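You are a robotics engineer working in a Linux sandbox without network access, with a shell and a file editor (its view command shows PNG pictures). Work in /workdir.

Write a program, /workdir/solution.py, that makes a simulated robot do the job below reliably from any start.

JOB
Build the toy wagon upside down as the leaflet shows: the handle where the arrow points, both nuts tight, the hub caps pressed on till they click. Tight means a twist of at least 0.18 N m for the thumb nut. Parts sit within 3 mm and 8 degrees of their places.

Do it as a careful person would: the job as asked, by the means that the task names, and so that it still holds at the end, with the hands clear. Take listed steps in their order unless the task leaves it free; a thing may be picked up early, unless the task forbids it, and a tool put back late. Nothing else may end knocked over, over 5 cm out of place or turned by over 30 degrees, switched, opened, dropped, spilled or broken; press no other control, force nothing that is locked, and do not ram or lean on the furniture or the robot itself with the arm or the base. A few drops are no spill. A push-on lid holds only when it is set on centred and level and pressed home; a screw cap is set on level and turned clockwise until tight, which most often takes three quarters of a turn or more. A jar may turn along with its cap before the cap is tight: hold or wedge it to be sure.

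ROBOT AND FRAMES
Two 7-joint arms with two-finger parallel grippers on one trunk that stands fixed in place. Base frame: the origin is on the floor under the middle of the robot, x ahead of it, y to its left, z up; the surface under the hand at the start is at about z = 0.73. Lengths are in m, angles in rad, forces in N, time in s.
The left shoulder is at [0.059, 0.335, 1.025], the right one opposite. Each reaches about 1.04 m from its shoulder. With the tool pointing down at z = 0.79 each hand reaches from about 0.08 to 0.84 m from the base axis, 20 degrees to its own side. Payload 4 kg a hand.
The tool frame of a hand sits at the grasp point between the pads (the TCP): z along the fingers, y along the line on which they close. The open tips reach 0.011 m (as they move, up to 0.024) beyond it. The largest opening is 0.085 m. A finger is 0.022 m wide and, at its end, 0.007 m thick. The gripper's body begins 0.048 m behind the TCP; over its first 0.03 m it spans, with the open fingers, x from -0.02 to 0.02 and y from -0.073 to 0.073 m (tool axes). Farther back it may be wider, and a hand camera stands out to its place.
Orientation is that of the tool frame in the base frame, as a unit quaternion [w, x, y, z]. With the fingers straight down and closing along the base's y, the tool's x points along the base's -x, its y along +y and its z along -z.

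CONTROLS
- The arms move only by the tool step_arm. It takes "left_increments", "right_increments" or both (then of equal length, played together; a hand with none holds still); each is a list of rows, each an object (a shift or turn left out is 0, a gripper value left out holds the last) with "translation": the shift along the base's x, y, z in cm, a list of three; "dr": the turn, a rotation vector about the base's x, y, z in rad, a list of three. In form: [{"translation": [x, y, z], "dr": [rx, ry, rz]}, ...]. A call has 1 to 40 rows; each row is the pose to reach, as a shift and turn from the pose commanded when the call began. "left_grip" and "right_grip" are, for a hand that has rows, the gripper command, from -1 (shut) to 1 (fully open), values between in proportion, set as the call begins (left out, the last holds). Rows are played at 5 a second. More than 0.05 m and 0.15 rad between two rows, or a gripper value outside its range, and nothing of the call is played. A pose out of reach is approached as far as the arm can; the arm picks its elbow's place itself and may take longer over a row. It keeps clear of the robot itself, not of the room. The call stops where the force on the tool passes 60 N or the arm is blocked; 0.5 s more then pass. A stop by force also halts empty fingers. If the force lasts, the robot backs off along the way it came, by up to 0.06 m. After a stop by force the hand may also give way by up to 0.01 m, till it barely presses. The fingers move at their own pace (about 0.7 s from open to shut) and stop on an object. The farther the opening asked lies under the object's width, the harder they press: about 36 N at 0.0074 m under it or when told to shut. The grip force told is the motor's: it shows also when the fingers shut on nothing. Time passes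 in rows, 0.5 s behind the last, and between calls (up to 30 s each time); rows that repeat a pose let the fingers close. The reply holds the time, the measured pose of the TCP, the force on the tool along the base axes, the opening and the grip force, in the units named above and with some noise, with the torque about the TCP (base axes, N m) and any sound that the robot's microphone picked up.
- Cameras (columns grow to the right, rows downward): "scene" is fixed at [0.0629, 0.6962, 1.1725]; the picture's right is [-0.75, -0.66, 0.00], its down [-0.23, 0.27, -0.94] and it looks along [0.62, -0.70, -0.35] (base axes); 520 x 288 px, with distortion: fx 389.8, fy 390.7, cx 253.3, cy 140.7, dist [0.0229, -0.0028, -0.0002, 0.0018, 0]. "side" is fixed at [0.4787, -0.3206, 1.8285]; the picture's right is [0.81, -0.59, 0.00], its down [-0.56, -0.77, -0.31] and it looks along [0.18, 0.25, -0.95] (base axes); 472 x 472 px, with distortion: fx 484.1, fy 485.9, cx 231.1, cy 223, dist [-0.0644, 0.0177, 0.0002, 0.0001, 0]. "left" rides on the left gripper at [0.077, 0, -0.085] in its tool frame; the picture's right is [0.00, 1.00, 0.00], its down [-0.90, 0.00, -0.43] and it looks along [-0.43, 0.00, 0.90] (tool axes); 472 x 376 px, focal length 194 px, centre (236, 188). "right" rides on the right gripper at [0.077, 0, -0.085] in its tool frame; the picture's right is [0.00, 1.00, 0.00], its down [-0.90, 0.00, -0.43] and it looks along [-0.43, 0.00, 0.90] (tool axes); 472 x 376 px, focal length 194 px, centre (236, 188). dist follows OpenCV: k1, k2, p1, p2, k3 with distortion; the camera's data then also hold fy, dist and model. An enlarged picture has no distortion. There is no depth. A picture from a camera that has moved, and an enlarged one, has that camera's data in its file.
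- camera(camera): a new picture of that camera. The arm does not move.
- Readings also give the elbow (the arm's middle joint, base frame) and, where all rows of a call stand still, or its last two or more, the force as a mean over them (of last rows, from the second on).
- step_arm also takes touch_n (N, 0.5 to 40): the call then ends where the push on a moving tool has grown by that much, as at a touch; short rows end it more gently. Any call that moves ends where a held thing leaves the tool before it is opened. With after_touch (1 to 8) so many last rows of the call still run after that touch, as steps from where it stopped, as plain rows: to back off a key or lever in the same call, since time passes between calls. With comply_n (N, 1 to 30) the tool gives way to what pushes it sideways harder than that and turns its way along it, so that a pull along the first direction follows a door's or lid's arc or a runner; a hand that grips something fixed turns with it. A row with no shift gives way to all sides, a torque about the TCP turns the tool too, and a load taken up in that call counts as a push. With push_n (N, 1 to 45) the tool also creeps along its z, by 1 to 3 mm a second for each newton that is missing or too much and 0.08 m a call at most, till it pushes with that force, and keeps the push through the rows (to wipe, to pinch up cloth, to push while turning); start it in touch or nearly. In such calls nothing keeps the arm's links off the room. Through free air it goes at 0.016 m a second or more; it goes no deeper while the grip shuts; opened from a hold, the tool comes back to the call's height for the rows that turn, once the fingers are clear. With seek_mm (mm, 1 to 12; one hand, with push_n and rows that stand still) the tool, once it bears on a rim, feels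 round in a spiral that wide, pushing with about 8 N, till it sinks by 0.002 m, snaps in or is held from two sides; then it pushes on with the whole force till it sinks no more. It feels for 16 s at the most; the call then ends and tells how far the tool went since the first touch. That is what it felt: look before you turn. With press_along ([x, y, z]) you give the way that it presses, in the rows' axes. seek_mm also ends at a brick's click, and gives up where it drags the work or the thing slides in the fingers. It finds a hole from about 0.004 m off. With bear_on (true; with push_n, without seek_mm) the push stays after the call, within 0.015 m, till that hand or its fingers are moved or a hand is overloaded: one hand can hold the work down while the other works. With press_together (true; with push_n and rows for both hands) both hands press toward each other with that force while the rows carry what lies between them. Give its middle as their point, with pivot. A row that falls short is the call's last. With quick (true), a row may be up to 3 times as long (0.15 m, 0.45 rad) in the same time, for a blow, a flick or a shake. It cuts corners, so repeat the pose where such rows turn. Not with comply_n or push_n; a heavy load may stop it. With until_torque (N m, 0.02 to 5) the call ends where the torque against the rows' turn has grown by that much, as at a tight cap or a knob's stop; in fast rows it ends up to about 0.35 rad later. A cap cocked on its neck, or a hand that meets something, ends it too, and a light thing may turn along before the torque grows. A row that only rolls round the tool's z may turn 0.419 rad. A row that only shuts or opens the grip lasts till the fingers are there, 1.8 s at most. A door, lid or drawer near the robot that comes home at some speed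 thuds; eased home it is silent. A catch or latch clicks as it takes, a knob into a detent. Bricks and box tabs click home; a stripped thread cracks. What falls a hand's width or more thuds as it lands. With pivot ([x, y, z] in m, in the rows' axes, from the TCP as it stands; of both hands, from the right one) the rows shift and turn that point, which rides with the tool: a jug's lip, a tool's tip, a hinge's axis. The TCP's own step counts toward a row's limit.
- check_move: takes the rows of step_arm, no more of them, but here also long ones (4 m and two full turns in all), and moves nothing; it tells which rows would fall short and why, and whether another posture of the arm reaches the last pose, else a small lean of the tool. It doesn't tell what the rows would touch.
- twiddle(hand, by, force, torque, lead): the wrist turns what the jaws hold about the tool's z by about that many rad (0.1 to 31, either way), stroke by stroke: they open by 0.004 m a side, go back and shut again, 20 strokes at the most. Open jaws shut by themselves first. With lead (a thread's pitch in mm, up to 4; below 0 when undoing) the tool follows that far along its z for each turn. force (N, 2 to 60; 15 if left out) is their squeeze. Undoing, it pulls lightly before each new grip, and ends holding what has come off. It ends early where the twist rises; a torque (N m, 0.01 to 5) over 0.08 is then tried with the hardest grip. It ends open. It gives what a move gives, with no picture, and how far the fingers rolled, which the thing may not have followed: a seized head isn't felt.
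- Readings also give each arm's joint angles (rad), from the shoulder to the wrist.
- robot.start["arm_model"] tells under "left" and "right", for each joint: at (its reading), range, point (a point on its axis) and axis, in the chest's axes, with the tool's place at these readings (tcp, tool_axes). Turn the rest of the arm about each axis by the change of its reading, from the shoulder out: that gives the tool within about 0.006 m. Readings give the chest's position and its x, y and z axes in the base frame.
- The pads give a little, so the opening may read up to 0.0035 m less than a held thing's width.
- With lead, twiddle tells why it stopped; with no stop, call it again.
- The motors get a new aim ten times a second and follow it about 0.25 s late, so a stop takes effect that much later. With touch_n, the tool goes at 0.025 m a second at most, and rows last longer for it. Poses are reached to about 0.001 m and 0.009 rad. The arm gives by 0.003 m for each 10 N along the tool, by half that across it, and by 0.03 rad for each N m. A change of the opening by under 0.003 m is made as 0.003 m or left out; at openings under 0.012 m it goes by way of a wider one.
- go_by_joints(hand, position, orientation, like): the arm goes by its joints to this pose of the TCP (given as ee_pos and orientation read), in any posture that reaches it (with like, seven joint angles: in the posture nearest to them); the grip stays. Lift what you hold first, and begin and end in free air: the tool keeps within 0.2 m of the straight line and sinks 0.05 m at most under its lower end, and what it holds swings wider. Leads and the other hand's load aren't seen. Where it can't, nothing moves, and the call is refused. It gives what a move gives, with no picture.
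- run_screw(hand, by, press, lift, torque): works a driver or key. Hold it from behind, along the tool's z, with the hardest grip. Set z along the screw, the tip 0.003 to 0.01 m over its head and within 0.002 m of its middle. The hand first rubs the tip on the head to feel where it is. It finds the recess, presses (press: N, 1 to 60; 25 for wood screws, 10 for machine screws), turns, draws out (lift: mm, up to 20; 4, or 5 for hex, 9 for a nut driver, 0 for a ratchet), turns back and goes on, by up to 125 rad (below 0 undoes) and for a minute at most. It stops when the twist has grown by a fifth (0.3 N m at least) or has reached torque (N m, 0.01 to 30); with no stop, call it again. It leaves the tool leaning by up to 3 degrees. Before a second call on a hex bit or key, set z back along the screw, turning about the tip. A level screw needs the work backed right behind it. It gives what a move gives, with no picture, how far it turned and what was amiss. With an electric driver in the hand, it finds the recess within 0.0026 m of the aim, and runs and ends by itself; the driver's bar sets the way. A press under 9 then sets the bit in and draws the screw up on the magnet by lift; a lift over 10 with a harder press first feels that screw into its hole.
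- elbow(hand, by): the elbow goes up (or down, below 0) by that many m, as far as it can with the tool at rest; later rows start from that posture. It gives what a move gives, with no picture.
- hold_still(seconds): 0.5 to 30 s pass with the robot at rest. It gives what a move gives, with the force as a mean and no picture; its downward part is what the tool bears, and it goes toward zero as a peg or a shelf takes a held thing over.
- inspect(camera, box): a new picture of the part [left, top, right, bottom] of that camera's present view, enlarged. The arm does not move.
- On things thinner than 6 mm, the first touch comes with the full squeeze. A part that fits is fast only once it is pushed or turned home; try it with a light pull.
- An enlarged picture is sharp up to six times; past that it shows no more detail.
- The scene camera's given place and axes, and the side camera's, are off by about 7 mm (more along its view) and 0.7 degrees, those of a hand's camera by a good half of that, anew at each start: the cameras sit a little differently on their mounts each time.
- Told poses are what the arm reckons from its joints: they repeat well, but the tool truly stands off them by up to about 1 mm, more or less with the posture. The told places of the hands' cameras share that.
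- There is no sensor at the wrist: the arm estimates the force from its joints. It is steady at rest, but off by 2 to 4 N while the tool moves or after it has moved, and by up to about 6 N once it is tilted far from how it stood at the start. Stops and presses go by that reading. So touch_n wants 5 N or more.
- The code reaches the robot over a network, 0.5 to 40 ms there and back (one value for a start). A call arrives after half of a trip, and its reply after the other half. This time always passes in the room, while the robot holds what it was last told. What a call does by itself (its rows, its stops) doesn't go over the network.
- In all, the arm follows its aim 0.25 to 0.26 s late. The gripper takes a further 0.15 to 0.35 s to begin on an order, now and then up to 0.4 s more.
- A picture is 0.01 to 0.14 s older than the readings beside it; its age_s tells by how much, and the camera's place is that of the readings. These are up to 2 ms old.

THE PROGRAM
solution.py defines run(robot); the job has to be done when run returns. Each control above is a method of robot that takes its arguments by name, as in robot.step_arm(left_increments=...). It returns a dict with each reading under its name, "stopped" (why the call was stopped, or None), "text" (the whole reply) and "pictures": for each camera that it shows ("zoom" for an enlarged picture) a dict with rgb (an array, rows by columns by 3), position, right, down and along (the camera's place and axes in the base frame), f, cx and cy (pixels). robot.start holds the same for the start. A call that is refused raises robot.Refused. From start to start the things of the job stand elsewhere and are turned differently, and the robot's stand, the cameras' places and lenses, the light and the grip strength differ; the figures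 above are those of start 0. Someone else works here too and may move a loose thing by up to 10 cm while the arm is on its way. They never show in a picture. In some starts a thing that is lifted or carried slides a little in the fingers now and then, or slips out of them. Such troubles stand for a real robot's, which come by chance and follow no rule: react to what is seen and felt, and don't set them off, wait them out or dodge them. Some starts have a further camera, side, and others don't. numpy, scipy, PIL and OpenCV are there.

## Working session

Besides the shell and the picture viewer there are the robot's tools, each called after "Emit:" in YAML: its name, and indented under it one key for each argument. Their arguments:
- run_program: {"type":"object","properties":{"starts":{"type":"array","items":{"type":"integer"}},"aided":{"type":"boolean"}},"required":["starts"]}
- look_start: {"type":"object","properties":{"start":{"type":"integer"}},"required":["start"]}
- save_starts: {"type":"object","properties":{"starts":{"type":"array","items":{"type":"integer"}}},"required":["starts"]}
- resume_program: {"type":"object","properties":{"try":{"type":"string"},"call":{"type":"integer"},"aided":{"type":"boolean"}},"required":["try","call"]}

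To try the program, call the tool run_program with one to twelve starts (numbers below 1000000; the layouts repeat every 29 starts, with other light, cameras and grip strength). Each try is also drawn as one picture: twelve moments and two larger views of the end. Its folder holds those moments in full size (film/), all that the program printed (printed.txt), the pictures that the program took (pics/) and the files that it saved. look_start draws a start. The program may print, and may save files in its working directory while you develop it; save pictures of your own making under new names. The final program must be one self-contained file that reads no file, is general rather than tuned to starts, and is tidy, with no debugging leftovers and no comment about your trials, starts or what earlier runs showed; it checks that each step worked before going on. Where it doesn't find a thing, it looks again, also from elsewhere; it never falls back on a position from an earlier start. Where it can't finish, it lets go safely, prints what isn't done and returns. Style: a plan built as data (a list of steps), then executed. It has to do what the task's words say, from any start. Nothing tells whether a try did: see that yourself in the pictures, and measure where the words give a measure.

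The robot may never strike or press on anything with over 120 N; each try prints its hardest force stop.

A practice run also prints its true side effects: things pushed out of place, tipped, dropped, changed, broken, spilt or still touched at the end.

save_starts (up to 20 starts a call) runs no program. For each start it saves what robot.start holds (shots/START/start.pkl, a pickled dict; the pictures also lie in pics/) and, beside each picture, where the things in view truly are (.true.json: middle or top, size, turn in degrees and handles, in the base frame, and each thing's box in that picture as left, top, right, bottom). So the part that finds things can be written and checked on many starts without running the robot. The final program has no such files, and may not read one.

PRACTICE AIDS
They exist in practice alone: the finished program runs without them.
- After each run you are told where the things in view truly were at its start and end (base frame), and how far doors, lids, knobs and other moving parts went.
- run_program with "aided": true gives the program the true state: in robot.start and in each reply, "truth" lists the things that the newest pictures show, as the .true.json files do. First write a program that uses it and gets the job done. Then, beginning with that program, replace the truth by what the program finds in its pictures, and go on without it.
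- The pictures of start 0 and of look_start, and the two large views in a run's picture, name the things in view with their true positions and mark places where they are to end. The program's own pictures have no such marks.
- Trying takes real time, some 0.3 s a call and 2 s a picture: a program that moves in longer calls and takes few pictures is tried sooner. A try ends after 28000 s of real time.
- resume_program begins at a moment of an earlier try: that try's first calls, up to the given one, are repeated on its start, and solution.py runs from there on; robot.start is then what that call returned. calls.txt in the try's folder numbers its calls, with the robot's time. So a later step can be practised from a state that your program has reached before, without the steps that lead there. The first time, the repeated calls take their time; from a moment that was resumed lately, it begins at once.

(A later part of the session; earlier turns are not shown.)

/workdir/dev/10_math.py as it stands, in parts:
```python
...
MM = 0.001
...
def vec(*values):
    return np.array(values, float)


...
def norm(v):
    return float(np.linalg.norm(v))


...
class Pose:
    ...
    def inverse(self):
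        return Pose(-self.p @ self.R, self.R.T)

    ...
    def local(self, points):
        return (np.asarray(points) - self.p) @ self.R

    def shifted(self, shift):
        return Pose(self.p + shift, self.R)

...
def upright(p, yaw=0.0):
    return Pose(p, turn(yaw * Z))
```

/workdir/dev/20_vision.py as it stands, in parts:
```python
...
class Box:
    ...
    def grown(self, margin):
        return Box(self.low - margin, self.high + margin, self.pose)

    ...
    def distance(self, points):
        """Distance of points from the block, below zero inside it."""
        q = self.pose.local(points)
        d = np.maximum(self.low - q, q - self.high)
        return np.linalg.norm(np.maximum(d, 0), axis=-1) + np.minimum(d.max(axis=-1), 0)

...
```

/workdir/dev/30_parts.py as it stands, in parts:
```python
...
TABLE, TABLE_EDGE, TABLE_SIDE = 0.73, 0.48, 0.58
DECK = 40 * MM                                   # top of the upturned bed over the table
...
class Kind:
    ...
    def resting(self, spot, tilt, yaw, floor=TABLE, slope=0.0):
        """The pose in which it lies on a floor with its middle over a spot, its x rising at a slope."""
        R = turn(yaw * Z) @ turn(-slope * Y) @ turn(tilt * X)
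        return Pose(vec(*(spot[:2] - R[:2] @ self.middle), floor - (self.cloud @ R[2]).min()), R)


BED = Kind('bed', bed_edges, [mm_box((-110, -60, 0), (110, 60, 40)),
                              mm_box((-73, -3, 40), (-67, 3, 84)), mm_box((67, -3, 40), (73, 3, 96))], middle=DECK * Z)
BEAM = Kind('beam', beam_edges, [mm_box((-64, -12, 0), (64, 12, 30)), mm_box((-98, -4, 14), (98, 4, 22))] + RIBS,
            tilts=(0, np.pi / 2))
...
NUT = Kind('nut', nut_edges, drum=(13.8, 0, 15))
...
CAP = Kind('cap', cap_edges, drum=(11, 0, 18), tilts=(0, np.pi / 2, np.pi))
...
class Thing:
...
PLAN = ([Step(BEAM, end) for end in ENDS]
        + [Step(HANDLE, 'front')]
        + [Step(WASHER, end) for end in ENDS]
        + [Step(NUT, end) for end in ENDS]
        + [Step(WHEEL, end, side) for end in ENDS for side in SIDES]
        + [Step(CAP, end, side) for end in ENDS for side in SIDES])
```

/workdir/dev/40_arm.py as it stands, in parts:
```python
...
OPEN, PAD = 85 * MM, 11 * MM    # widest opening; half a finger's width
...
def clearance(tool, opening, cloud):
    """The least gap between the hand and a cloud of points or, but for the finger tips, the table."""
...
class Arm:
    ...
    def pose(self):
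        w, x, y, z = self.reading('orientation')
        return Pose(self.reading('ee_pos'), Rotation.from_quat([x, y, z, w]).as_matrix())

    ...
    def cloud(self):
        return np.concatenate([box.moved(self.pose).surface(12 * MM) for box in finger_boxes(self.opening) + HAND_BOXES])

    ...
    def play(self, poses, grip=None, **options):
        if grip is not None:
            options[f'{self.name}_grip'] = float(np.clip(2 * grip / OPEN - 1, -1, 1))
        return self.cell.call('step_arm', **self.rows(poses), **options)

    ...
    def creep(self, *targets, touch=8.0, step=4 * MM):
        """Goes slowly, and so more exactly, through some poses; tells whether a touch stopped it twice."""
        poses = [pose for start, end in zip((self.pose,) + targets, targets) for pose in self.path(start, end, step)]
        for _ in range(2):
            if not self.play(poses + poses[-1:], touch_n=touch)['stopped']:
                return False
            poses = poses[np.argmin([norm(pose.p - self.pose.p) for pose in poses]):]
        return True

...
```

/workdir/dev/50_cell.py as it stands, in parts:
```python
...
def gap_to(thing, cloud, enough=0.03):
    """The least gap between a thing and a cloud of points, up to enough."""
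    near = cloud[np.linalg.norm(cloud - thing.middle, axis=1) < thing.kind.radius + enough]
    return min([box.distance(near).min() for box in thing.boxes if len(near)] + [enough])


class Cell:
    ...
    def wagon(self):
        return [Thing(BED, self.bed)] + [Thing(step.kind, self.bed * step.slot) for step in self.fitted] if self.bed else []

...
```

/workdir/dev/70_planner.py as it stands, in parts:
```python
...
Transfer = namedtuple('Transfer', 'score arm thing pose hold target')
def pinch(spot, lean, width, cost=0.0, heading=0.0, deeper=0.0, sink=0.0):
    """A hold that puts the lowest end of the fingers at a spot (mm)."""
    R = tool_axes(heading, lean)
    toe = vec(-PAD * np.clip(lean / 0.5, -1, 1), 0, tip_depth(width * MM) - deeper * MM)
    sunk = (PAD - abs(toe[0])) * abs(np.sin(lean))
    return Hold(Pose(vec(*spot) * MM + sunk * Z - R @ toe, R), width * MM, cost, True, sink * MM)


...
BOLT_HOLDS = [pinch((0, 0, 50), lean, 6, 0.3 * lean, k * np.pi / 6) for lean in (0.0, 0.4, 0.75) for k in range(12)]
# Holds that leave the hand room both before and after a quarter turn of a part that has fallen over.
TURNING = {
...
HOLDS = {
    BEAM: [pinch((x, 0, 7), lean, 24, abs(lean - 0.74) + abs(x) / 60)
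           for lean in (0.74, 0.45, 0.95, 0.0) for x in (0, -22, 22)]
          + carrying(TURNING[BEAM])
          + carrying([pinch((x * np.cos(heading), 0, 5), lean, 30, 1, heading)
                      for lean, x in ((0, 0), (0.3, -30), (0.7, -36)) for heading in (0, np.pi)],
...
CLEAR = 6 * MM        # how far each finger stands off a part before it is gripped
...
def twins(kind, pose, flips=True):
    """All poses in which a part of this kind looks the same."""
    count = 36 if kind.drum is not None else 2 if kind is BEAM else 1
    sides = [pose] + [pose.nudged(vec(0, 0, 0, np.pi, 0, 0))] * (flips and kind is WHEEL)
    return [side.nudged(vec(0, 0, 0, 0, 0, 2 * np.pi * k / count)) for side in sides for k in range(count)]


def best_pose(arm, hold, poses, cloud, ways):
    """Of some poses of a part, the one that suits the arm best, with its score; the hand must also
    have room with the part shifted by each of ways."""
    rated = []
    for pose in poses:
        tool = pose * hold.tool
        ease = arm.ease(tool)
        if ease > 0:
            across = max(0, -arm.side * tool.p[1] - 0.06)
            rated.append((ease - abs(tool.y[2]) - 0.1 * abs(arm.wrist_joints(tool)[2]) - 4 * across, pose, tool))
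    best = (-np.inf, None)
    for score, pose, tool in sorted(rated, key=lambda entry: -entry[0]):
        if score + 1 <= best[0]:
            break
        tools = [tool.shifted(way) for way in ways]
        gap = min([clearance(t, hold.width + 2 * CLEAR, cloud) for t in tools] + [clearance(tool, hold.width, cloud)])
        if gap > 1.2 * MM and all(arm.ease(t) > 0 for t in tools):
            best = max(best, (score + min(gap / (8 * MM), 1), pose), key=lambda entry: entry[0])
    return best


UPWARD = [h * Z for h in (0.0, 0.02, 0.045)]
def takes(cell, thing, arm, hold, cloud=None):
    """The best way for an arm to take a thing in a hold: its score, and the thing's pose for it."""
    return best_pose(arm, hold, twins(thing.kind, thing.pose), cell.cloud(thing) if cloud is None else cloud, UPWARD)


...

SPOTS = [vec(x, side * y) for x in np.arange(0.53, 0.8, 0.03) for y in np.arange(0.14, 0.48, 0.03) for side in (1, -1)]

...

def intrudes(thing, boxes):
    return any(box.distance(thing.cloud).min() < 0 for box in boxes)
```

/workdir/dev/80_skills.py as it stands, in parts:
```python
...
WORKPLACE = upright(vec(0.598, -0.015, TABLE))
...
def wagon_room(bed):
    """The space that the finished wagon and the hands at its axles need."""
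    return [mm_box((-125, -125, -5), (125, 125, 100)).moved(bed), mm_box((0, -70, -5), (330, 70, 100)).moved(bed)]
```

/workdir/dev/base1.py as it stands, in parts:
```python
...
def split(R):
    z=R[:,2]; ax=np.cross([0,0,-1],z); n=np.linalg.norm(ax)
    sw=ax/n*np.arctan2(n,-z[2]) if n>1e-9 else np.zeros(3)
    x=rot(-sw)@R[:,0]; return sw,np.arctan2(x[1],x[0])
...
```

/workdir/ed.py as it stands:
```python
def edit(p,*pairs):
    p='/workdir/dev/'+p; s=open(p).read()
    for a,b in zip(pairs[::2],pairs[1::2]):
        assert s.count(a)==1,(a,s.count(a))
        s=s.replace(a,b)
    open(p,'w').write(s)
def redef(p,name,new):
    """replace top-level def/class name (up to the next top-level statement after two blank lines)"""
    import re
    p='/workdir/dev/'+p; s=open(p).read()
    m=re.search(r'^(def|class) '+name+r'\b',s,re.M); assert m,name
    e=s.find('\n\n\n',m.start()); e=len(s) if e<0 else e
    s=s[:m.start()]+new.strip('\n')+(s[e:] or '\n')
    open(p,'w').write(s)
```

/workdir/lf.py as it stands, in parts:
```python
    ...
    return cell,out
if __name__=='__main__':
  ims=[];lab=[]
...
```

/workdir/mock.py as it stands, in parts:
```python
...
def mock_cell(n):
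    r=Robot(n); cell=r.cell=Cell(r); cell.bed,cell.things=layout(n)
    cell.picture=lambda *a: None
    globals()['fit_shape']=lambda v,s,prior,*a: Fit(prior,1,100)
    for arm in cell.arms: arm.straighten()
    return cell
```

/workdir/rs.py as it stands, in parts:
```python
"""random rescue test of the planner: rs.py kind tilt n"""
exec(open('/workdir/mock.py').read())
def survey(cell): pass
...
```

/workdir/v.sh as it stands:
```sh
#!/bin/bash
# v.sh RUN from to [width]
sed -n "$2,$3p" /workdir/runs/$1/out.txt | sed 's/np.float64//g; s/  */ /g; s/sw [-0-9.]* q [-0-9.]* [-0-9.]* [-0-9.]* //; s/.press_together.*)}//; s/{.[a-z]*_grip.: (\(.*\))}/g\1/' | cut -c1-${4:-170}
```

```bash
cd /workdir && ./v.sh 029_start124 224 236 190; echo; ./v.sh 029_start124 508 523 190; echo; ./v.sh 029_start122 504 519 190; echo; ./v.sh 029_start127 104 115 190; echo;  ./v.sh 029_start127 188 198 190; echo; ./v.sh 029_start122 66 99 150
```

```text
 #242 384s grasp 6 r [ 514.9 -300.1 1040. ] F [1.1 2.6 0.9] w 36.0/0 g-0.19 
 #243 387s travel 12 r [ 877.5 -237.8 804.8] F [-0.8 0.8 0.9] w 36.0/0 
 fit36 pick washer_edges sup 0.89 n 82 at [ 881.2 -243. 738. ] d [-2.7 -0.4 0.1] dr [-0. -0. 0.]
 #245 390s grasp 13 r [ 875.1 -236.9 765.8] F [ 1.2 -0.5 4.4] w 36.0/0 
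 #246 391s grasp 3 r [ 875.1 -237.9 761.3] F [ 0.7 -0.9 0.1] w 36.0/0 
 #247 394s grasp 6 r [ 875.1 -237.9 761.2] F [ 0.9 -1.1 0. ] w 22.3/32 g-1.0 
 #248 395s pick 4 r [ 874.8 -237.7 780.8] F [-0.7 1.7 0.7] w 22.3/32 
line_up [#248 cpu 94 real 762]
 #249 397s travel 4 r [ 874.2 -238.1 830.9] F [ 0.4 0.7 -0.1] w 22.3/32 
 #250 400s travel 25 r [729.4 -87.7 853.8] F [ 1. -1.9 0.7] w 0.0/25 row 17 (right hand): the held thing left the tool; the commanded pose is now the measured one {'heard': 'thud'} REAL 10
TROUBLE line_up the washer slipped out of the fingers
recover [#250 cpu 95 real 777]
 #251 402s recover 3 r [729.2 -88.3 899.1] F [1.3 1.4 0.9] w 0.0/25 

 #500 1171s grasp 6 r [ 514.8 -300. 1039.9] F [1.1 0.1 0.8] w 34.0/0 g-0.2 
 #501 1175s travel 16 r [ 630.5 -249.1 801. ] F [ 1.6 0.3 -0.1] w 34.0/0 
 fit69 pick cap_edges sup 1.00 n 49 at [ 629.8 -240.3 730.1] d [-0.1 -0.2 0.2] dr [-0. 0. -0.]
 #503 1178s grasp 12 r [ 629.3 -249.4 761.8] F [1.4 0.7 2.1] w 34.0/0 
 #504 1180s grasp 3 r [ 630.3 -249.9 757.9] F [3.2 1.6 0. ] w 34.0/0 
 #505 1182s grasp 6 r [ 630.3 -249.6 757.9] F [2.8 1.6 0.3] w 21.6/32 g-1.0 
 #506 1184s pick 4 r [ 630.5 -250.1 777.2] F [ 1.2 -0.1 -2.3] w 21.6/32 
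 #507 1186s brace 6 l [ 515.2 300. 1040.1] F [-0.9 0. 0.2] w 0.0/23 g-1.0 
 #508 1190s travel 16 l [540.2 116. 830.3] F [-2.6 1.5 -0.3] w 0.0/23 
 #509 1191s travel 3 l [539.8 115.6 800.7] F [-1.6 -0.6 -0.5] w 0.0/23 
 #510 1192s back_up 3 l [539.9 108.3 800. ] F [-1.6 1.4 0.2] w 0.0/23 
line_up [#510 cpu 144 real 2997]
 #511 1198s travel 34 r [ 527.9 -151.6 796.5] F [ 1.7 0.3 -1.3] w 0.0/26 row 31 (right hand): the held thing left the tool; the commanded pose is now the measured one REAL 12
TROUBLE line_up the cap slipped out of the fingers
recover [#511 cpu 145 real 3010]
 #512 1200s recover 3 l [539.7 107.6 845.2] F [-1.5 -0.1 -3.1] w 0.0/23 {'heard': 'thud, thud'} 

 #495 1174s grasp 6 r [ 515. -300. 1039.7] F [-2.6 -0.1 -1. ] w 34.1/0 g-0.2 
 #496 1178s travel 16 r [ 622.6 -268.7 802. ] F [-3. -1.1 0.2] w 34.1/0 
 fit73 pick cap_edges sup 1.00 n 49 at [ 621.3 -260.3 730.1] d [-0.7 -0.4 0.2] dr [-0. -0. -0.]
 #498 1181s grasp 13 r [ 620.6 -270.1 761.3] F [-1. 0.5 1.3] w 34.1/0 
 #499 1182s grasp 3 r [ 621.8 -269.3 757.4] F [-0.9 -0.7 0. ] w 34.1/0 
 #500 1184s grasp 6 r [ 621.8 -269.3 757.4] F [-0.9 -0.7 0. ] w 21.6/41 g-1.0 
 #501 1185s pick 4 r [ 621.6 -269.3 777.7] F [-2.2 0.6 -0.1] w 21.6/41 
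 #502 1187s brace 6 l [ 515.1 299.8 1040.2] F [-0.1 -1. 1.5] w 0.0/33 g-1.0 
 #503 1191s travel 17 l [531. 108.8 830.3] F [-0.7 0.1 -0.2] w 0.0/33 
 #504 1192s travel 3 l [531.4 108.5 800.1] F [1. 0.2 0.1] w 0.0/34 
 #505 1193s back_up 3 l [531.4 100.4 800.7] F [-0.5 0.3 -0.4] w 0.0/33 
line_up [#505 cpu 143 real 3289]
 #506 1200s travel 33 r [ 534.8 -152.7 797.2] F [-2.3 -1.5 -0.4] w 0.0/33 row 33 (right hand): the held thing left the tool; the commanded pose is now the measured one REAL 13
TROUBLE line_up the cap slipped out of the fingers
recover [#506 cpu 143 real 3303]
 #507 1202s recover 3 l [531.3 100.5 846.2] F [0.3 0. 0.3] w 0.0/33 

 #123 196s grasp 6 r [ 515.5 -299.9 1040.3] F [-0.1 0.5 -0.4] w 35.9/0 g-0.15 
 #124 199s travel 14 r [ 521.2 -247.8 808. ] F [ 1.6 -0.8 1.2] w 35.9/0 
 fit20 pick beam_edges sup 0.99 n 82 at [ 522.9 -246.1 730.3] d [0.8 0.4 0.2] dr [ 0. -0. 0.]
 #126 202s grasp 13 r [ 523.2 -247.5 768.6] F [ 0.1 -2.9 2.2] w 35.9/0 
 #127 204s grasp 3 r [ 522.8 -248.4 763.6] F [-0.7 -1.7 1.3] w 35.9/0 
 #128 206s grasp 6 r [ 522.9 -248.3 763.6] F [ 0.2 -2. 1.4] w 23.9/40 g-1.0 
 #129 207s pick 4 r [ 522.2 -248.2 783.7] F [ 0.5 -1.7 -0.9] w 23.9/40 
line_up [#129 cpu 50 real 403]
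 #130 209s travel 5 r [ 522.8 -247.7 854.1] F [-0.4 -1.6 -0.7] w 23.9/40 
 #131 211s travel 8 r [668.1 -23.4 871.4] F [-2.8 -2.7 1. ] w 0.0/32 row 8 (right hand): the held thing left the tool; the commanded pose is now the measured one 
TROUBLE line_up the beam slipped out of the fingers
recover [#131 cpu 50 real 413]

 #203 340s grasp 6 l [ 514.3 300.8 1040.2] F [ 1.1 -0.4 1. ] w 36.5/0 g-0.15 
 #204 344s travel 11 l [787. 325.4 802.8] F [ 0.8 -2.1 0.1] w 36.5/0 
 fit31 pick handle_edges sup 0.99 n 138 at [765.2 290.5 730.2] d [-1. -0.2 0.3] dr [ 0.1 -0.1 -0.1]
 #206 347s grasp 13 l [785.3 325.7 761.2] F [0.6 0. 0.2] w 36.5/0 
 #207 348s grasp 2 l [785.4 325.5 758.6] F [-0.1 -1.4 0. ] w 36.5/0 
 #208 350s grasp 6 l [785.4 325.5 758.5] F [-0.2 -1.4 -0.1] w 23.9/40 g-1.0 
 #209 351s pick 4 l [785.4 325.5 778.5] F [ 0.9 -1. -0.3] w 23.9/0 
line_up [#209 cpu 80 real 664]
 #210 352s travel 4 l [785.5 325.5 781.9] F [ 1.1 -2. -0.5] w 0.0/32 row 1 (left hand): the held thing left the tool; the commanded pose is now the measured one 
TROUBLE line_up the handle slipped out of the fingers
recover [#210 cpu 80 real 665]

 #87 134s grasp 3 r [ 682.2 -149.9 755.1] F [-0.8 -1.1 0.4] w 35.5/0 
 #88 137s grasp 6 r [ 682.3 -150. 755.2] F [-0.7 -1.2 0.8] w 21.6/40 g-1.0 
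 #89 138s pick 4 r [ 681.9 -149.9 775.5] F [-0.4 -0.4 -0.9] w 21.6/40 
set_down [#89 cpu 40 real 301]
 #90 140s travel 4 r [ 682. -149.6 815.5] F [-0.9 -1.9 0.6] w 21.6/41 
 #91 142s travel 6 r [ 680.4 -320.7 815.1] F [-1.7 -0.4 -0.1] w 21.6/41 
 #92 144s travel 3 r [ 680.1 -319.2 780.6] F [-1.2 -1.1 0.9] w 21.6/41 
 fit16 check_load cap_edges sup 1.00 n 32 at [ 679.9 -319.3 754.4] d [ 0.1 -0.1 -0.8] dr [0. 0. 0.]
 fit17 check_load cap_edges sup 1.00 n 31 at [ 679.9 -319.3 754.3] d [ 0. -0.1 -0.9] dr [ 0.1 -0.3 -0. ]
 #94 146s set_down 9 r [ 680.2 -320.4 756. ] F [-1.1 -0.4 1.4] w 21.6/41 
 #95 148s let_go 6 r [ 680.3 -320.1 756.7] F [-1. -0.4 1. ] w 35.5/0 g-0.16 
 #96 150s let_go 4 r [ 680.2 -320.4 792.1] F [ 0. -0.5 -0.5] w 35.5/0 
 #97 152s travel 9 r [ 515. -299.3 1039.8] F [-1.6 0.3 -0.1] w 35.5/0 
survey [#97 cpu 41 real 321]
 ov8 x1 ids 3 bed [648.2 -33.6] 2.9 bias [0.2 0.2 0.1] 
pick left cap [605.4 89.2 730. ] [-0.7, 0.0, -0.0] -> [620. 230. 730.] [-0.35, -0.0, -0.0] score 1.99 [#102 cpu 48 real 344]
 #103 162s grasp 6 l [ 515. 300. 1039.6] F [-0.5 -0.7 1.4] w 34.3/0 g-0.2 
 #104 165s travel 10 l [605. 89.2 801.2] F [-0.6 0.1 -0.5] w 34.3/0 
 fit18 pick cap_edges sup 1.00 n 67 at [604.3 89.6 729.8] d [-1.1 0.3 -0.2] dr [ 0. 0. -0.]
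 #106 169s grasp 13 l [604.5 89.5 760.3] F [-0.3 -0.3 0. ] w 34.3/0 
 #107 170s grasp 3 l [604.7 89.4 755.9] F [-0.2 -1.2 -0.2] w 34.3/0 
 #108 172s grasp 6 l [604.8 89.9 755.9] F [-0.3 -0.9 0.3] w 21.6/41 g-1.0 
 #109 174s pick 4 l [604.5 90. 775.7] F [ 0. -1.6 -1.1] w 21.6/41 
set_down [#109 cpu 48 real 364]
 #110 176s travel 5 l [620.5 229.4 780.1] F [-0.9 -0.2 -0.6] w 21.6/41 
 fit19 check_load cap_edges sup 1.00 n 32 at [619.6 230.2 753.5] d [-0.6 0.6 -0.5] dr [-0. 0. 0.]
 fit20 check_load cap_edges sup 1.00 n 32 at [619.5 230.2 753.3] d [-0.7 0.6 -0.7] dr [-0.4 -0.8 0. ]
 #112 177s set_down 8 l [621.4 228.4 777.6] F [-0.5 0.2 0. ] w 21.6/41 row 4 (left hand): TOUCH 
 #113 178s set_down 8 l [620.4 229.2 777.7] F [ 0. -0.4 -0.3] w 21.6/40 row 4 (left hand): TOUCH 
 #114 181s let_go 6 l [619.9 230.1 777.9] F [0.5 0. 0.3] w 35.5/0 g-0.16 
 #115 182s let_go 4 l [619.7 230.2 812.6] F [-0.1 0. -0.6] w 35.5/0 
 #116 184s travel 8 l [ 515.2 300.2 1040.3] F [ 0.7 -0.3 1.1] w 35.5/0 
survey [#116 cpu 48 real 380]
 ov10 x1 ids 4 bed [648.1 -33.6] 2.9 bias [0.1 0.1 0.1] TILTED cap [614.4 221.5 741. ] 90
```

```bash
cd /workdir && python - <<'E'
import glob,re
import numpy as np
for f in sorted(glob.glob('runs/027_*/out.txt')):
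    L=open(f).read().split('\n')
    for i,l in enumerate(L):
        m=re.match(r'TROUBLE INJECTED drop of (\w+) at \[(.*)\]',l)
        if m and m.group(1) in ('cap','wheel'):
            p=np.array(m.group(2).split(),float)/1000
            lies=next((x for x in L[i:i+60] if x.startswith('TROUBLE LIES')),None)
            ov=next((x for x in L[i:i+60] if ' ov' in x and 'ids' in x),'')
            if lies:
                T=eval(lies[13:]); T=[t for t in T if t[0][2]<.785]
                if not T: print(f[9:17],m.group(1),p.round(3),'none'); continue
                t=min(T,key=lambda t:np.linalg.norm(np.array(t[0][:2])-p[:2]))
                print(f[9:17],m.group(1),p.round(3),'->',((np.array(t[0])-p)[:2]*1000).round(),t[1],'MISSING' if 'MISSING' in ov else '')
E
grep -l floor runs/027_*/printed.txt runs/027_*/*.txt 2>/dev/null | head; ls runs/029_start124; for r in 020 021 022 024 026 029; do grep -H 'slipped out' runs/${r}_*/out.txt | cut -c6-90; done; ls -d runs/02[0-9]_* | cut -c6-8 | uniq -c
```

```text
start100 wheel [0.542 0.103 0.803] -> [ 3. -0.] 90 
start100 cap [0.6   0.162 0.78 ] -> [45. 45.] 0 
start100 cap [ 0.568 -0.17   0.781] -> [ 37. -49.] 88 
start88/ wheel [0.518 0.105 0.802] -> [ 4. 14.] 90 
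start88/ cap [0.575 0.142 0.787] -> [-19.  41.] 180 
start88/ cap [0.516 0.299 1.04 ] -> [  41. -116.] 180 
start90/ cap [ 0.563 -0.167  0.78 ] -> [ 18. -57.] 180 
start91/ wheel [ 0.657 -0.149  0.798] -> [-15.   3.] 90 MISSING
start91/ cap [ 0.58  -0.173  0.786] -> [-85. -20.] 88 
start92/ wheel [ 0.52  -0.116  0.796] -> [  3. -10.] 89 
start92/ cap [0.606 0.165 0.784] -> [-15.  20.] 88 
start92/ cap [0.515 0.3   1.04 ] -> [  76. -114.] 88 MISSING
start93/ cap [ 0.586 -0.227  0.785] -> [-35. -35.] 88 
start95/ wheel [ 0.584 -0.156  0.797] -> [-17.   2.] 90 
start95/ cap [ 0.582 -0.204  0.785] -> [-42. -42.] 88 
start96/ wheel [ 0.53  -0.114  0.797] -> [ 4. -6.] 90 MISSING
start96/ cap [0.627 0.141 0.783] -> [18.  9.] 88 MISSING
start96/ cap [ 0.588 -0.077  0.86 ] -> [-26. -14.] 88 MISSING
start97/ wheel [0.674 0.102 0.798] -> [10. 47.] 0 
start97/ cap [ 0.654 -0.203  0.788] -> [-3.  5.] 88 
start98/ wheel [0.535 0.104 0.804] -> [-4. 18.] 90 MISSING
start98/ cap [ 0.635 -0.181  0.782] -> [  9. -12.] 0 
start98/ cap [0.673 0.247 0.79 ] -> [-78.  37.] 88 
start99/ wheel [ 0.52  -0.119  0.798] -> [-17.   2.] 90 
start99/ cap [0.687 0.15  0.79 ] none
calls.txt
film
film.png
log.pkl
out.txt
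pics
printed.txt
solution.py
022_start34/out.txt:TROUBLE pick the nut slipped out of the fingers
026_start102/out.txt:TROUBLE line_up the beam slipped out of the fingers
026_start87/out.txt:TROUBLE line_up the nut slipped out of the fingers
029_start122/out.txt:TROUBLE line_up the cap slipped out of the fingers
029_start124/out.txt:TROUBLE line_up the washer slipped out of the fingers
029_start124/out.txt:TROUBLE line_up the cap slipped out of the fingers
029_start127/out.txt:TROUBLE line_up the beam slipped out of the fingers
029_start127/out.txt:TROUBLE line_up the handle slipped out of the fingers
029_start128/out.txt:TROUBLE line_up the beam slipped out of the fingers
      1 020
      2 021
      8 022
      8 023
      8 024
     12 025
      8 026
     12 027
      6 028
     12 029
```

```bash
cd /workdir && grep -h '^DROP' runs/023_*/out.txt | awk '{print $2,$NF}' | sort | uniq -c | tr '\n' ';'; echo; python - <<'E'
import glob,re
import numpy as np
for f in sorted(glob.glob('runs/027_*/out.txt')):
    L=open(f).read().split('\n')
    for i,l in enumerate(L):
        m=re.match(r'TROUBLE INJECTED drop of (\w+) at \[(.*)\]',l)
        if m and m.group(1) not in ('cap','wheel'):
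            p=np.array(m.group(2).split(),float)/1000
            lies=next((x for x in L[i:i+60] if x.startswith('TROUBLE LIES')),None)
            if lies:
                T=eval(lies[13:])
                t=min(T,key=lambda t:np.linalg.norm(np.array(t[0][:2])-p[:2]))
                print(f[14:17],m.group(1),p.round(3),'->',t)
E
cat > rs2.py <<'E'
"""can a part that lies close to the wagon be taken at all? rs2.py n"""
exec(open('/workdir/mock.py').read())
import copy
def scene(i,kind,tilt):
    rng=np.random.default_rng(i); cell=mock_cell(i%20)
    steps=[s for s in PLAN if s.kind is kind]; step=steps[rng.integers(len(steps))]; cell.bed=WORKPLACE
    for s in PLAN[:PLAN.index(step)+1]:
        t=min((t for t in cell.things if t.kind is s.kind),key=lambda t:norm(t.middle-(cell.bed*s.slot).p)); cell.things.remove(t)
        if s!=step: cell.fitted.append(s)
    cell.things=[o for o in cell.things if o.kind not in (CAP,NUT) or not intrudes(o,wagon_room(cell.bed))]
    while True:
        spot=(cell.bed*step.slot).p+rng.normal(0,.055,3); d=Thing(kind,kind.resting(spot,tilt,rng.uniform(-np.pi,np.pi)))
        if Thing(BED,cell.bed).boxes[0].distance(vec(*spot[:2],.75))<-.012: d=Thing(kind,d.pose.shifted(DECK*Z))
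        if .0<=gap_to(Thing(kind,d.pose.shifted(.001*Z)),cell.cloud())<.02 and d.middle[0]>.49 and not intrudes(d,[b.grown(-.001) for t in cell.wagon() for b in t.boxes]): break
    cell.things.append(d); return cell,d,step
def job(a):
    name,tilt=a; kind=globals()[name]; bad=[]; N=int(sys.argv[1]); saved=0
    for i in range(N):
        cell,d,step=scene(i,kind,np.radians(tilt)); cloud=cell.cloud(d)
        if not any(takes(cell,d,arm,h,cloud)[1] is not None for h in HOLDS[kind] for arm in cell.arms):
            if 'dragging' in globals() and dragging(cell,d): saved+=1; continue
            bad.append('%d:%s'%(i,(cell.bed.local(d.middle)*1000).astype(int)))
    print(name,tilt,len(bad)+saved,'of',N,'dragged',saved,*bad[:8],flush=True)
if __name__=='__main__':
    import multiprocessing as mp
    with mp.Pool(2) as P: P.map(job,[('BEAM',0),('BEAM',90),('HANDLE',0),('WASHER',0),('NUT',0),('WHEEL',90),('WHEEL',0),('CAP',0),('CAP',90),('CAP',180)],1)
E
OMP_NUM_THREADS=1 timeout 560 python rs2.py 40
```

```text
      4 beam 0;      1 beam 90;      6 cap 0;      2 cap 180;     10 cap 88;      1 cap 89;      7 nut 0;      2 washer 0;      1 washer 170;      1 washer 21;      6 wheel 90;
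100 beam [0.582 0.271 0.853] -> ((0.58, 0.262, 0.747), 0)
100 washer [ 0.529 -0.024  0.85 ] -> ((0.606, -0.061, 0.772), 0)
88/ handle [0.656 0.397 0.828] -> ((0.681, 0.411, 0.736), 0)
88/ nut [ 0.578 -0.098  0.842] -> ((0.607, -0.146, 0.737), 0)
89/ beam [ 0.67  -0.007  0.871] -> ((0.632, 0.097, 0.769), 20)
90/ beam [0.527 0.024 0.859] -> ((0.552, 0.117, 0.742), 90)
90/ nut [ 0.573 -0.251  0.806] -> ((0.588, -0.315, 0.737), 0)
91/ beam [ 0.518 -0.264  0.854] -> ((0.514, -0.26, 0.747), 0)
91/ nut [ 0.669 -0.059  0.868] -> ((0.667, -0.059, 0.807), 0)
92/ handle [ 0.718 -0.002  0.863] -> ((0.765, 0.045, 0.759), 17)
92/ nut [ 0.547 -0.072  0.847] -> ((0.569, -0.139, 0.737), 0)
93/ beam [ 0.529 -0.014  0.86 ] -> ((0.552, 0.118, 0.742), 90)
95/ beam [0.699 0.024 0.871] -> ((0.799, 0.02, 0.742), 90)
96/ handle [ 0.707 -0.014  0.867] -> ((0.741, -0.014, 0.812), 9)
96/ washer [ 0.529 -0.018  0.85 ] -> ((0.53, -0.014, 0.802), 0)
97/ handle [0.718 0.005 0.862] -> ((0.769, 0.035, 0.757), 16)
97/ nut [ 0.666 -0.016  0.867] -> ((0.61, 0.025, 0.777), 0)
98/ handle [ 0.708 -0.028  0.866] -> ((0.746, 0.079, 0.767), 24)
99/ handle [0.784 0.201 0.837] -> ((0.802, 0.229, 0.736), 0)
99/ washer [ 0.73  -0.111  0.834] -> ((0.814, -0.151, 0.732), 0)
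BEAM 90 3 of 40 dragged 0 8:[ 84 -90  12] 15:[113 -78  12] 20:[136  76  12]
BEAM 0 0 of 40 dragged 0
HANDLE 0 1 of 40 dragged 0 11:[ 111 -101    5]
NUT 0 6 of 40 dragged 0 2:[132 -17   7] 3:[131 -11   7] 8:[146  42   7] 12:[127  40   7] 15:[113 -78   7] 25:[39 86  7]
WHEEL 90 7 of 40 dragged 0 14:[-1 75 28] 15:[146 -43  28] 23:[-24  89  28] 27:[-26  15  68] 28:[ 44 128  28] 29:[ 33 -93  28] 35:[-27 136  28]
WHEEL 0 2 of 40 dragged 0 4:[33 94  9] 29:[ 33 -93   9]
WASHER 0 7 of 40 dragged 0 3:[125 -48   2] 8:[ 84 -90   2] 9:[-56 -91   2] 12:[127  40   2] 15:[113 -78   2] 19:[124  22   2] 39:[44  1 42]
CAP 0 23 of 40 dragged 0 0:[ 99 -72   9] 1:[-53 -82   9] 2:[ 39 -30  49] 3:[101 -79   9] 4:[83 97  9] 5:[100  80   9] 6:[-39 -74   9] 7:[ 86 -99   9]
CAP 90 27 of 40 dragged 0 0:[ 99 -72  11] 1:[-53 -82  11] 3:[101 -79  11] 4:[83 97 11] 5:[100  80  11] 6:[-39 -74  11] 7:[ 86 -99  11] 9:[-41 -79  11]
CAP 180 23 of 40 dragged 0 0:[ 99 -72   9] 1:[-53 -82   9] 2:[ 39 -30  49] 3:[101 -79   9] 4:[83 97  9] 5:[100  80   9] 6:[-39 -74   9] 7:[ 86 -99   9]
```

```bash
cd /workdir && python - <<'E'
from ed import *
edit('70_planner.py', '''def intrudes(thing, boxes):''', '''def dragging(cell, thing):
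    """How shut fingers, pressed on its top, can draw a hemmed-in part clear: arm, tool pose and shift; or None."""
    kind, cloud, points = thing.kind, cell.cloud(thing), thing.cloud
    walls = cloud[cloud[:, 2] > points[:, 2].min() + 2 * MM]
    top = vec(*thing.middle[:2], points[np.linalg.norm((points - thing.middle)[:, :2], axis=1) < PAD, 2].max())
    rolls = kind.drum is not None and abs(thing.pose.z[2]) < 0.5
    shifts = []
    for way, length in product(map(level, np.arange(24) * np.pi / 12), (0.025, 0.05, 0.08)):
        along = [Thing(kind, thing.pose.shifted(t * way)) for t in np.linspace(0, length, 9)]
        gaps = [gap_to(there, walls, 0.04) for there in along]
        if (min(gaps) > min(gaps[0], 3 * MM) - 2 * MM and gaps[-1] > gaps[0] + 5 * MM
                and along[-1].middle[0] > min(thing.middle[0], TABLE_EDGE + 0.05) - MM):
            shifts.append((gaps[-1] - length * (0.1 + 0.5 * rolls * norm(np.cross(way, thing.pose.z))), length * way))
    for _, shift in sorted(shifts, key=lambda entry: -entry[0])[:8]:
        for lean, arm in product((0.0, 0.45, 0.9, -0.45), sorted(cell.arms, key=lambda arm: -arm.side * top[1])):
            hold = pinch((0, 0, 0), lean, 0)
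            _, pose = best_pose(arm, hold, twins(NUT, upright(top)), cloud, UPWARD[:2] + [shift / 2, shift], 0)
            if pose is not None:
                return arm, pose * hold.tool, shift
    return None


def intrudes(thing, boxes):''',
'''def best_pose(arm, hold, poses, cloud, ways):
    """Of some poses of a part, the one that suits the arm best, with its score; the hand must also
    have room with the part shifted by each of ways."""''','''def best_pose(arm, hold, poses, cloud, ways, clear=CLEAR):
    """Of some poses of a part, the one that suits the arm best, with its score; the hand must also
    have room, its fingers standing clear, with the part shifted by each of ways."""''',
"clearance(t, hold.width + 2 * CLEAR, cloud) for t in tools]","clearance(t, hold.width + 2 * clear, cloud) for t in tools]")
E
OMP_NUM_THREADS=1 timeout 560 python rs2.py 40
```

```text
BEAM 0 0 of 40 dragged 0
BEAM 90 3 of 40 dragged 2 15:[113 -78  12]
HANDLE 0 1 of 40 dragged 0 11:[ 111 -101    5]
NUT 0 6 of 40 dragged 4 2:[132 -17   7] 3:[131 -11   7]
WHEEL 90 7 of 40 dragged 7
WHEEL 0 2 of 40 dragged 2
WASHER 0 7 of 40 dragged 1 3:[125 -48   2] 8:[ 84 -90   2] 12:[127  40   2] 15:[113 -78   2] 19:[124  22   2] 39:[44  1 42]
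CAP 0 23 of 40 dragged 6 0:[ 99 -72   9] 1:[-53 -82   9] 3:[101 -79   9] 4:[83 97  9] 5:[100  80   9] 6:[-39 -74   9] 9:[-41 -79   9] 11:[-81  75   9]
```

```bash
cd /workdir && python - <<'E'
import glob,re,collections
import numpy as np
C=collections.Counter()
for f in sorted(glob.glob('runs/02[689]_*/out.txt')):
    L=[l for l in open(f).read().split('\n') if l.startswith('  #')]
    for a,b,z in zip(L[1:],L[2:],L):
        if 'TOUCH' in a and 'TOUCH' not in z:
            who=a.split()[2]; p=[np.array(re.search(r'\[(.*?)\]',x).group(1).split(),float) for x in (a,b)]
            d=np.linalg.norm(p[1]-p[0]); C[(who,'twice' if 'TOUCH' in b else 'once','far' if d>4 else 'near')]+=1
for k in sorted(C): print(k,C[k])
E
./v.sh 029_start117 200 216 170
```

```text
('hold_down', 'twice', 'near') 36
('push_on', 'once', 'far') 9
('push_on', 'once', 'near') 18
('push_on', 'twice', 'far') 1
('push_on', 'twice', 'near') 24
('recover', 'twice', 'near') 1
('set_down', 'once', 'near') 3
('set_down', 'twice', 'near') 1
 #222 352s travel 11 l [ 515. 300.3 1039.9] F [-0.3 0.1 -0.2] w 25.6/0 
survey [#222 cpu 89 real 659]
 ov22 x1 ids 3 bed [598.1 -10.6] 4.1 bias [0.9 0.1 0.1] ODD wheel [707.5 263.9 760.7] err 4 tilt 90/90
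pick left handle [621.5 375.8 729.9] [0.53, 0.4, -0.0] -> [667.9 -5.6 800. ] [0.07, 0.4, -0.0] score -0.60 [#227 cpu 93 real 669]
 #228 359s grasp 6 l [ 515.3 300.3 1039.8] F [-0.4 0.2 -0.1] w 35.5/0 g-0.15 
 #229 362s travel 9 l [657. 395.4 803.4] F [-0.5 0.2 -0.8] w 35.5/0 
 fit32 pick handle_edges sup 1.00 n 138 at [620.4 375.7 730.2] d [-1.2 -0.1 0.3] dr [ 0.1 -0.1 -0. ]
 #231 365s grasp 13 l [655. 395.9 761.8] F [1.4 1.6 0.4] w 35.5/0 
 #232 366s grasp 2 l [655.7 395.8 758.5] F [ 0.5 1.5 -1.2] w 35.5/0 
 #233 368s grasp 6 l [655.6 395.9 758.5] F [ 0.5 1.5 -1.1] w 0.0/23 g-1.0 
TROUBLE pick the fingers did not close on the handle
recover [#233 cpu 93 real 681]
 #234 370s recover 3 l [654.7 396.6 802.5] F [ 0.6 -1.1 -0.2] w 0.0/24 
 #235 372s travel 9 l [ 515.3 300. 1040.1] F [-0.5 0.7 -2. ] w 0.0/23 
survey [#235 cpu 93 real 685]
 ov24 x1 ids 3 bed [598. -10.7] 4.1 bias [0.8 0.2 0.1] ODD wheel [707.5 263.9 760.7] err 4 tilt 90/90
review [#240 cpu 97 real 698]
```

```bash
cd /workdir && python - <<'E'
from ed import *
redef('70_planner.py','dragging','''def haulage(cell, goal):
    """A transfer that slides the wagon, held by a beam, till its bed has a pose; or None."""
    slot, cloud = cell.fitted[0].slot, cell.cloud()
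    beam, transfers = Thing(BEAM, cell.bed * slot), []
    for arm, hold in product(cell.arms, WAGON_HOLDS):
        ease = min(arm.ease((bed * slot * hold.tool).shifted(way)) for bed in (cell.bed, goal) for way in UPWARD)
        if ease > 0 and clearance(beam.pose * hold.tool, hold.width + 2 * CLEAR, cloud) > 3 * MM:
            transfers.append(Transfer(ease - hold.cost, arm, beam, beam.pose, hold, goal * slot))
    return max(transfers, key=lambda transfer: transfer.score, default=None)


def making_room(cell, part):
    """A transfer that slides the wagon off a part that it hems in, without running into anything; or None."""
    wagon = np.concatenate([thing.cloud for thing in cell.wagon()])
    shadow = wagon * (1, 1, 0) + part.middle[2] * Z

    def free(shift):
        return all(gap_to(thing, wagon + t * shift) > min(gap_to(thing, wagon), 5 * MM) - 2 * MM
                   for thing in cell.things for t in (0.25, 0.5, 0.75, 1))

    shifts = [shift for shift in SIDINGS if cell.fitted and gap_to(part, shadow + shift) > max(gap_to(part, shadow), 0) + 5 * MM]
    shifts.sort(key=lambda shift: 0.2 * norm(shift) - gap_to(part, shadow + shift, 0.05))
    return next(filter(None, (haulage(cell, cell.bed.shifted(shift)) for shift in shifts if free(shift))), None)''')
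edit('70_planner.py',
'''def best_pose(arm, hold, poses, cloud, ways, clear=CLEAR):
    """Of some poses of a part, the one that suits the arm best, with its score; the hand must also
    have room, its fingers standing clear, with the part shifted by each of ways."""''','''def best_pose(arm, hold, poses, cloud, ways):
    """Of some poses of a part, the one that suits the arm best, with its score; the hand must also
    have room with the part shifted by each of ways."""''',
"clearance(t, hold.width + 2 * clear, cloud) for t in tools]","clearance(t, hold.width + 2 * CLEAR, cloud) for t in tools]",
"# Holds that leave the hand room both","""WAGON_HOLDS = [pinch((x, 0, 10), lean, 24, lean, heading) for x in (-38, 38) for lean in (0.0, 0.4) for heading in (0, np.pi)]
# Holds that leave the hand room both""",
"SPOTS = [vec(","SIDINGS = [vec(x, y, 0) for x in (0, -0.025, 0.04) for y in (0, -0.035, 0.035, -0.06, 0.06, -0.085, 0.085)]\nSPOTS = [vec(")
edit('40_arm.py','''        for _ in range(2):
            if not self.play(poses + poses[-1:], touch_n=touch)['stopped']:''','''        for force in (touch, touch + 3):   # a light touch may be no more than the joints' friction
            if not self.play(poses + poses[-1:], touch_n=force)['stopped']:''')
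E
python - <<'E'
s=open('/workdir/rs2.py').read()
s=s.replace("if 'dragging' in globals() and dragging(cell,d): saved+=1; continue","""t=making_room(cell,d); b0=cell.bed
            if t:
                cell.bed=t.target*cell.fitted[0].slot.inverse(); cloud=cell.cloud(d)
                if any(takes(cell,d,arm,h,cloud)[1] is not None for h in HOLDS[kind] for arm in cell.arms): saved+=1; continue
                cell.bed=b0; bad.append('moved')""")
open('/workdir/rs2.py','w').write(s)
E
time OMP_NUM_THREADS=1 timeout 570 python rs2.py 24
```

```text
BEAM 0 0 of 24 dragged 0
BEAM 90 3 of 24 dragged 3
HANDLE 0 1 of 24 dragged 1
NUT 0 5 of 24 dragged 5
WHEEL 90 3 of 24 dragged 3
WHEEL 0 1 of 24 dragged 1
WASHER 0 6 of 24 dragged 6
CAP 0 15 of 24 dragged 15
CAP 90 15 of 24 dragged 15
CAP 180 15 of 24 dragged 15
real	2m32.456s
user	4m23.371s
sys	0m0.431s
```

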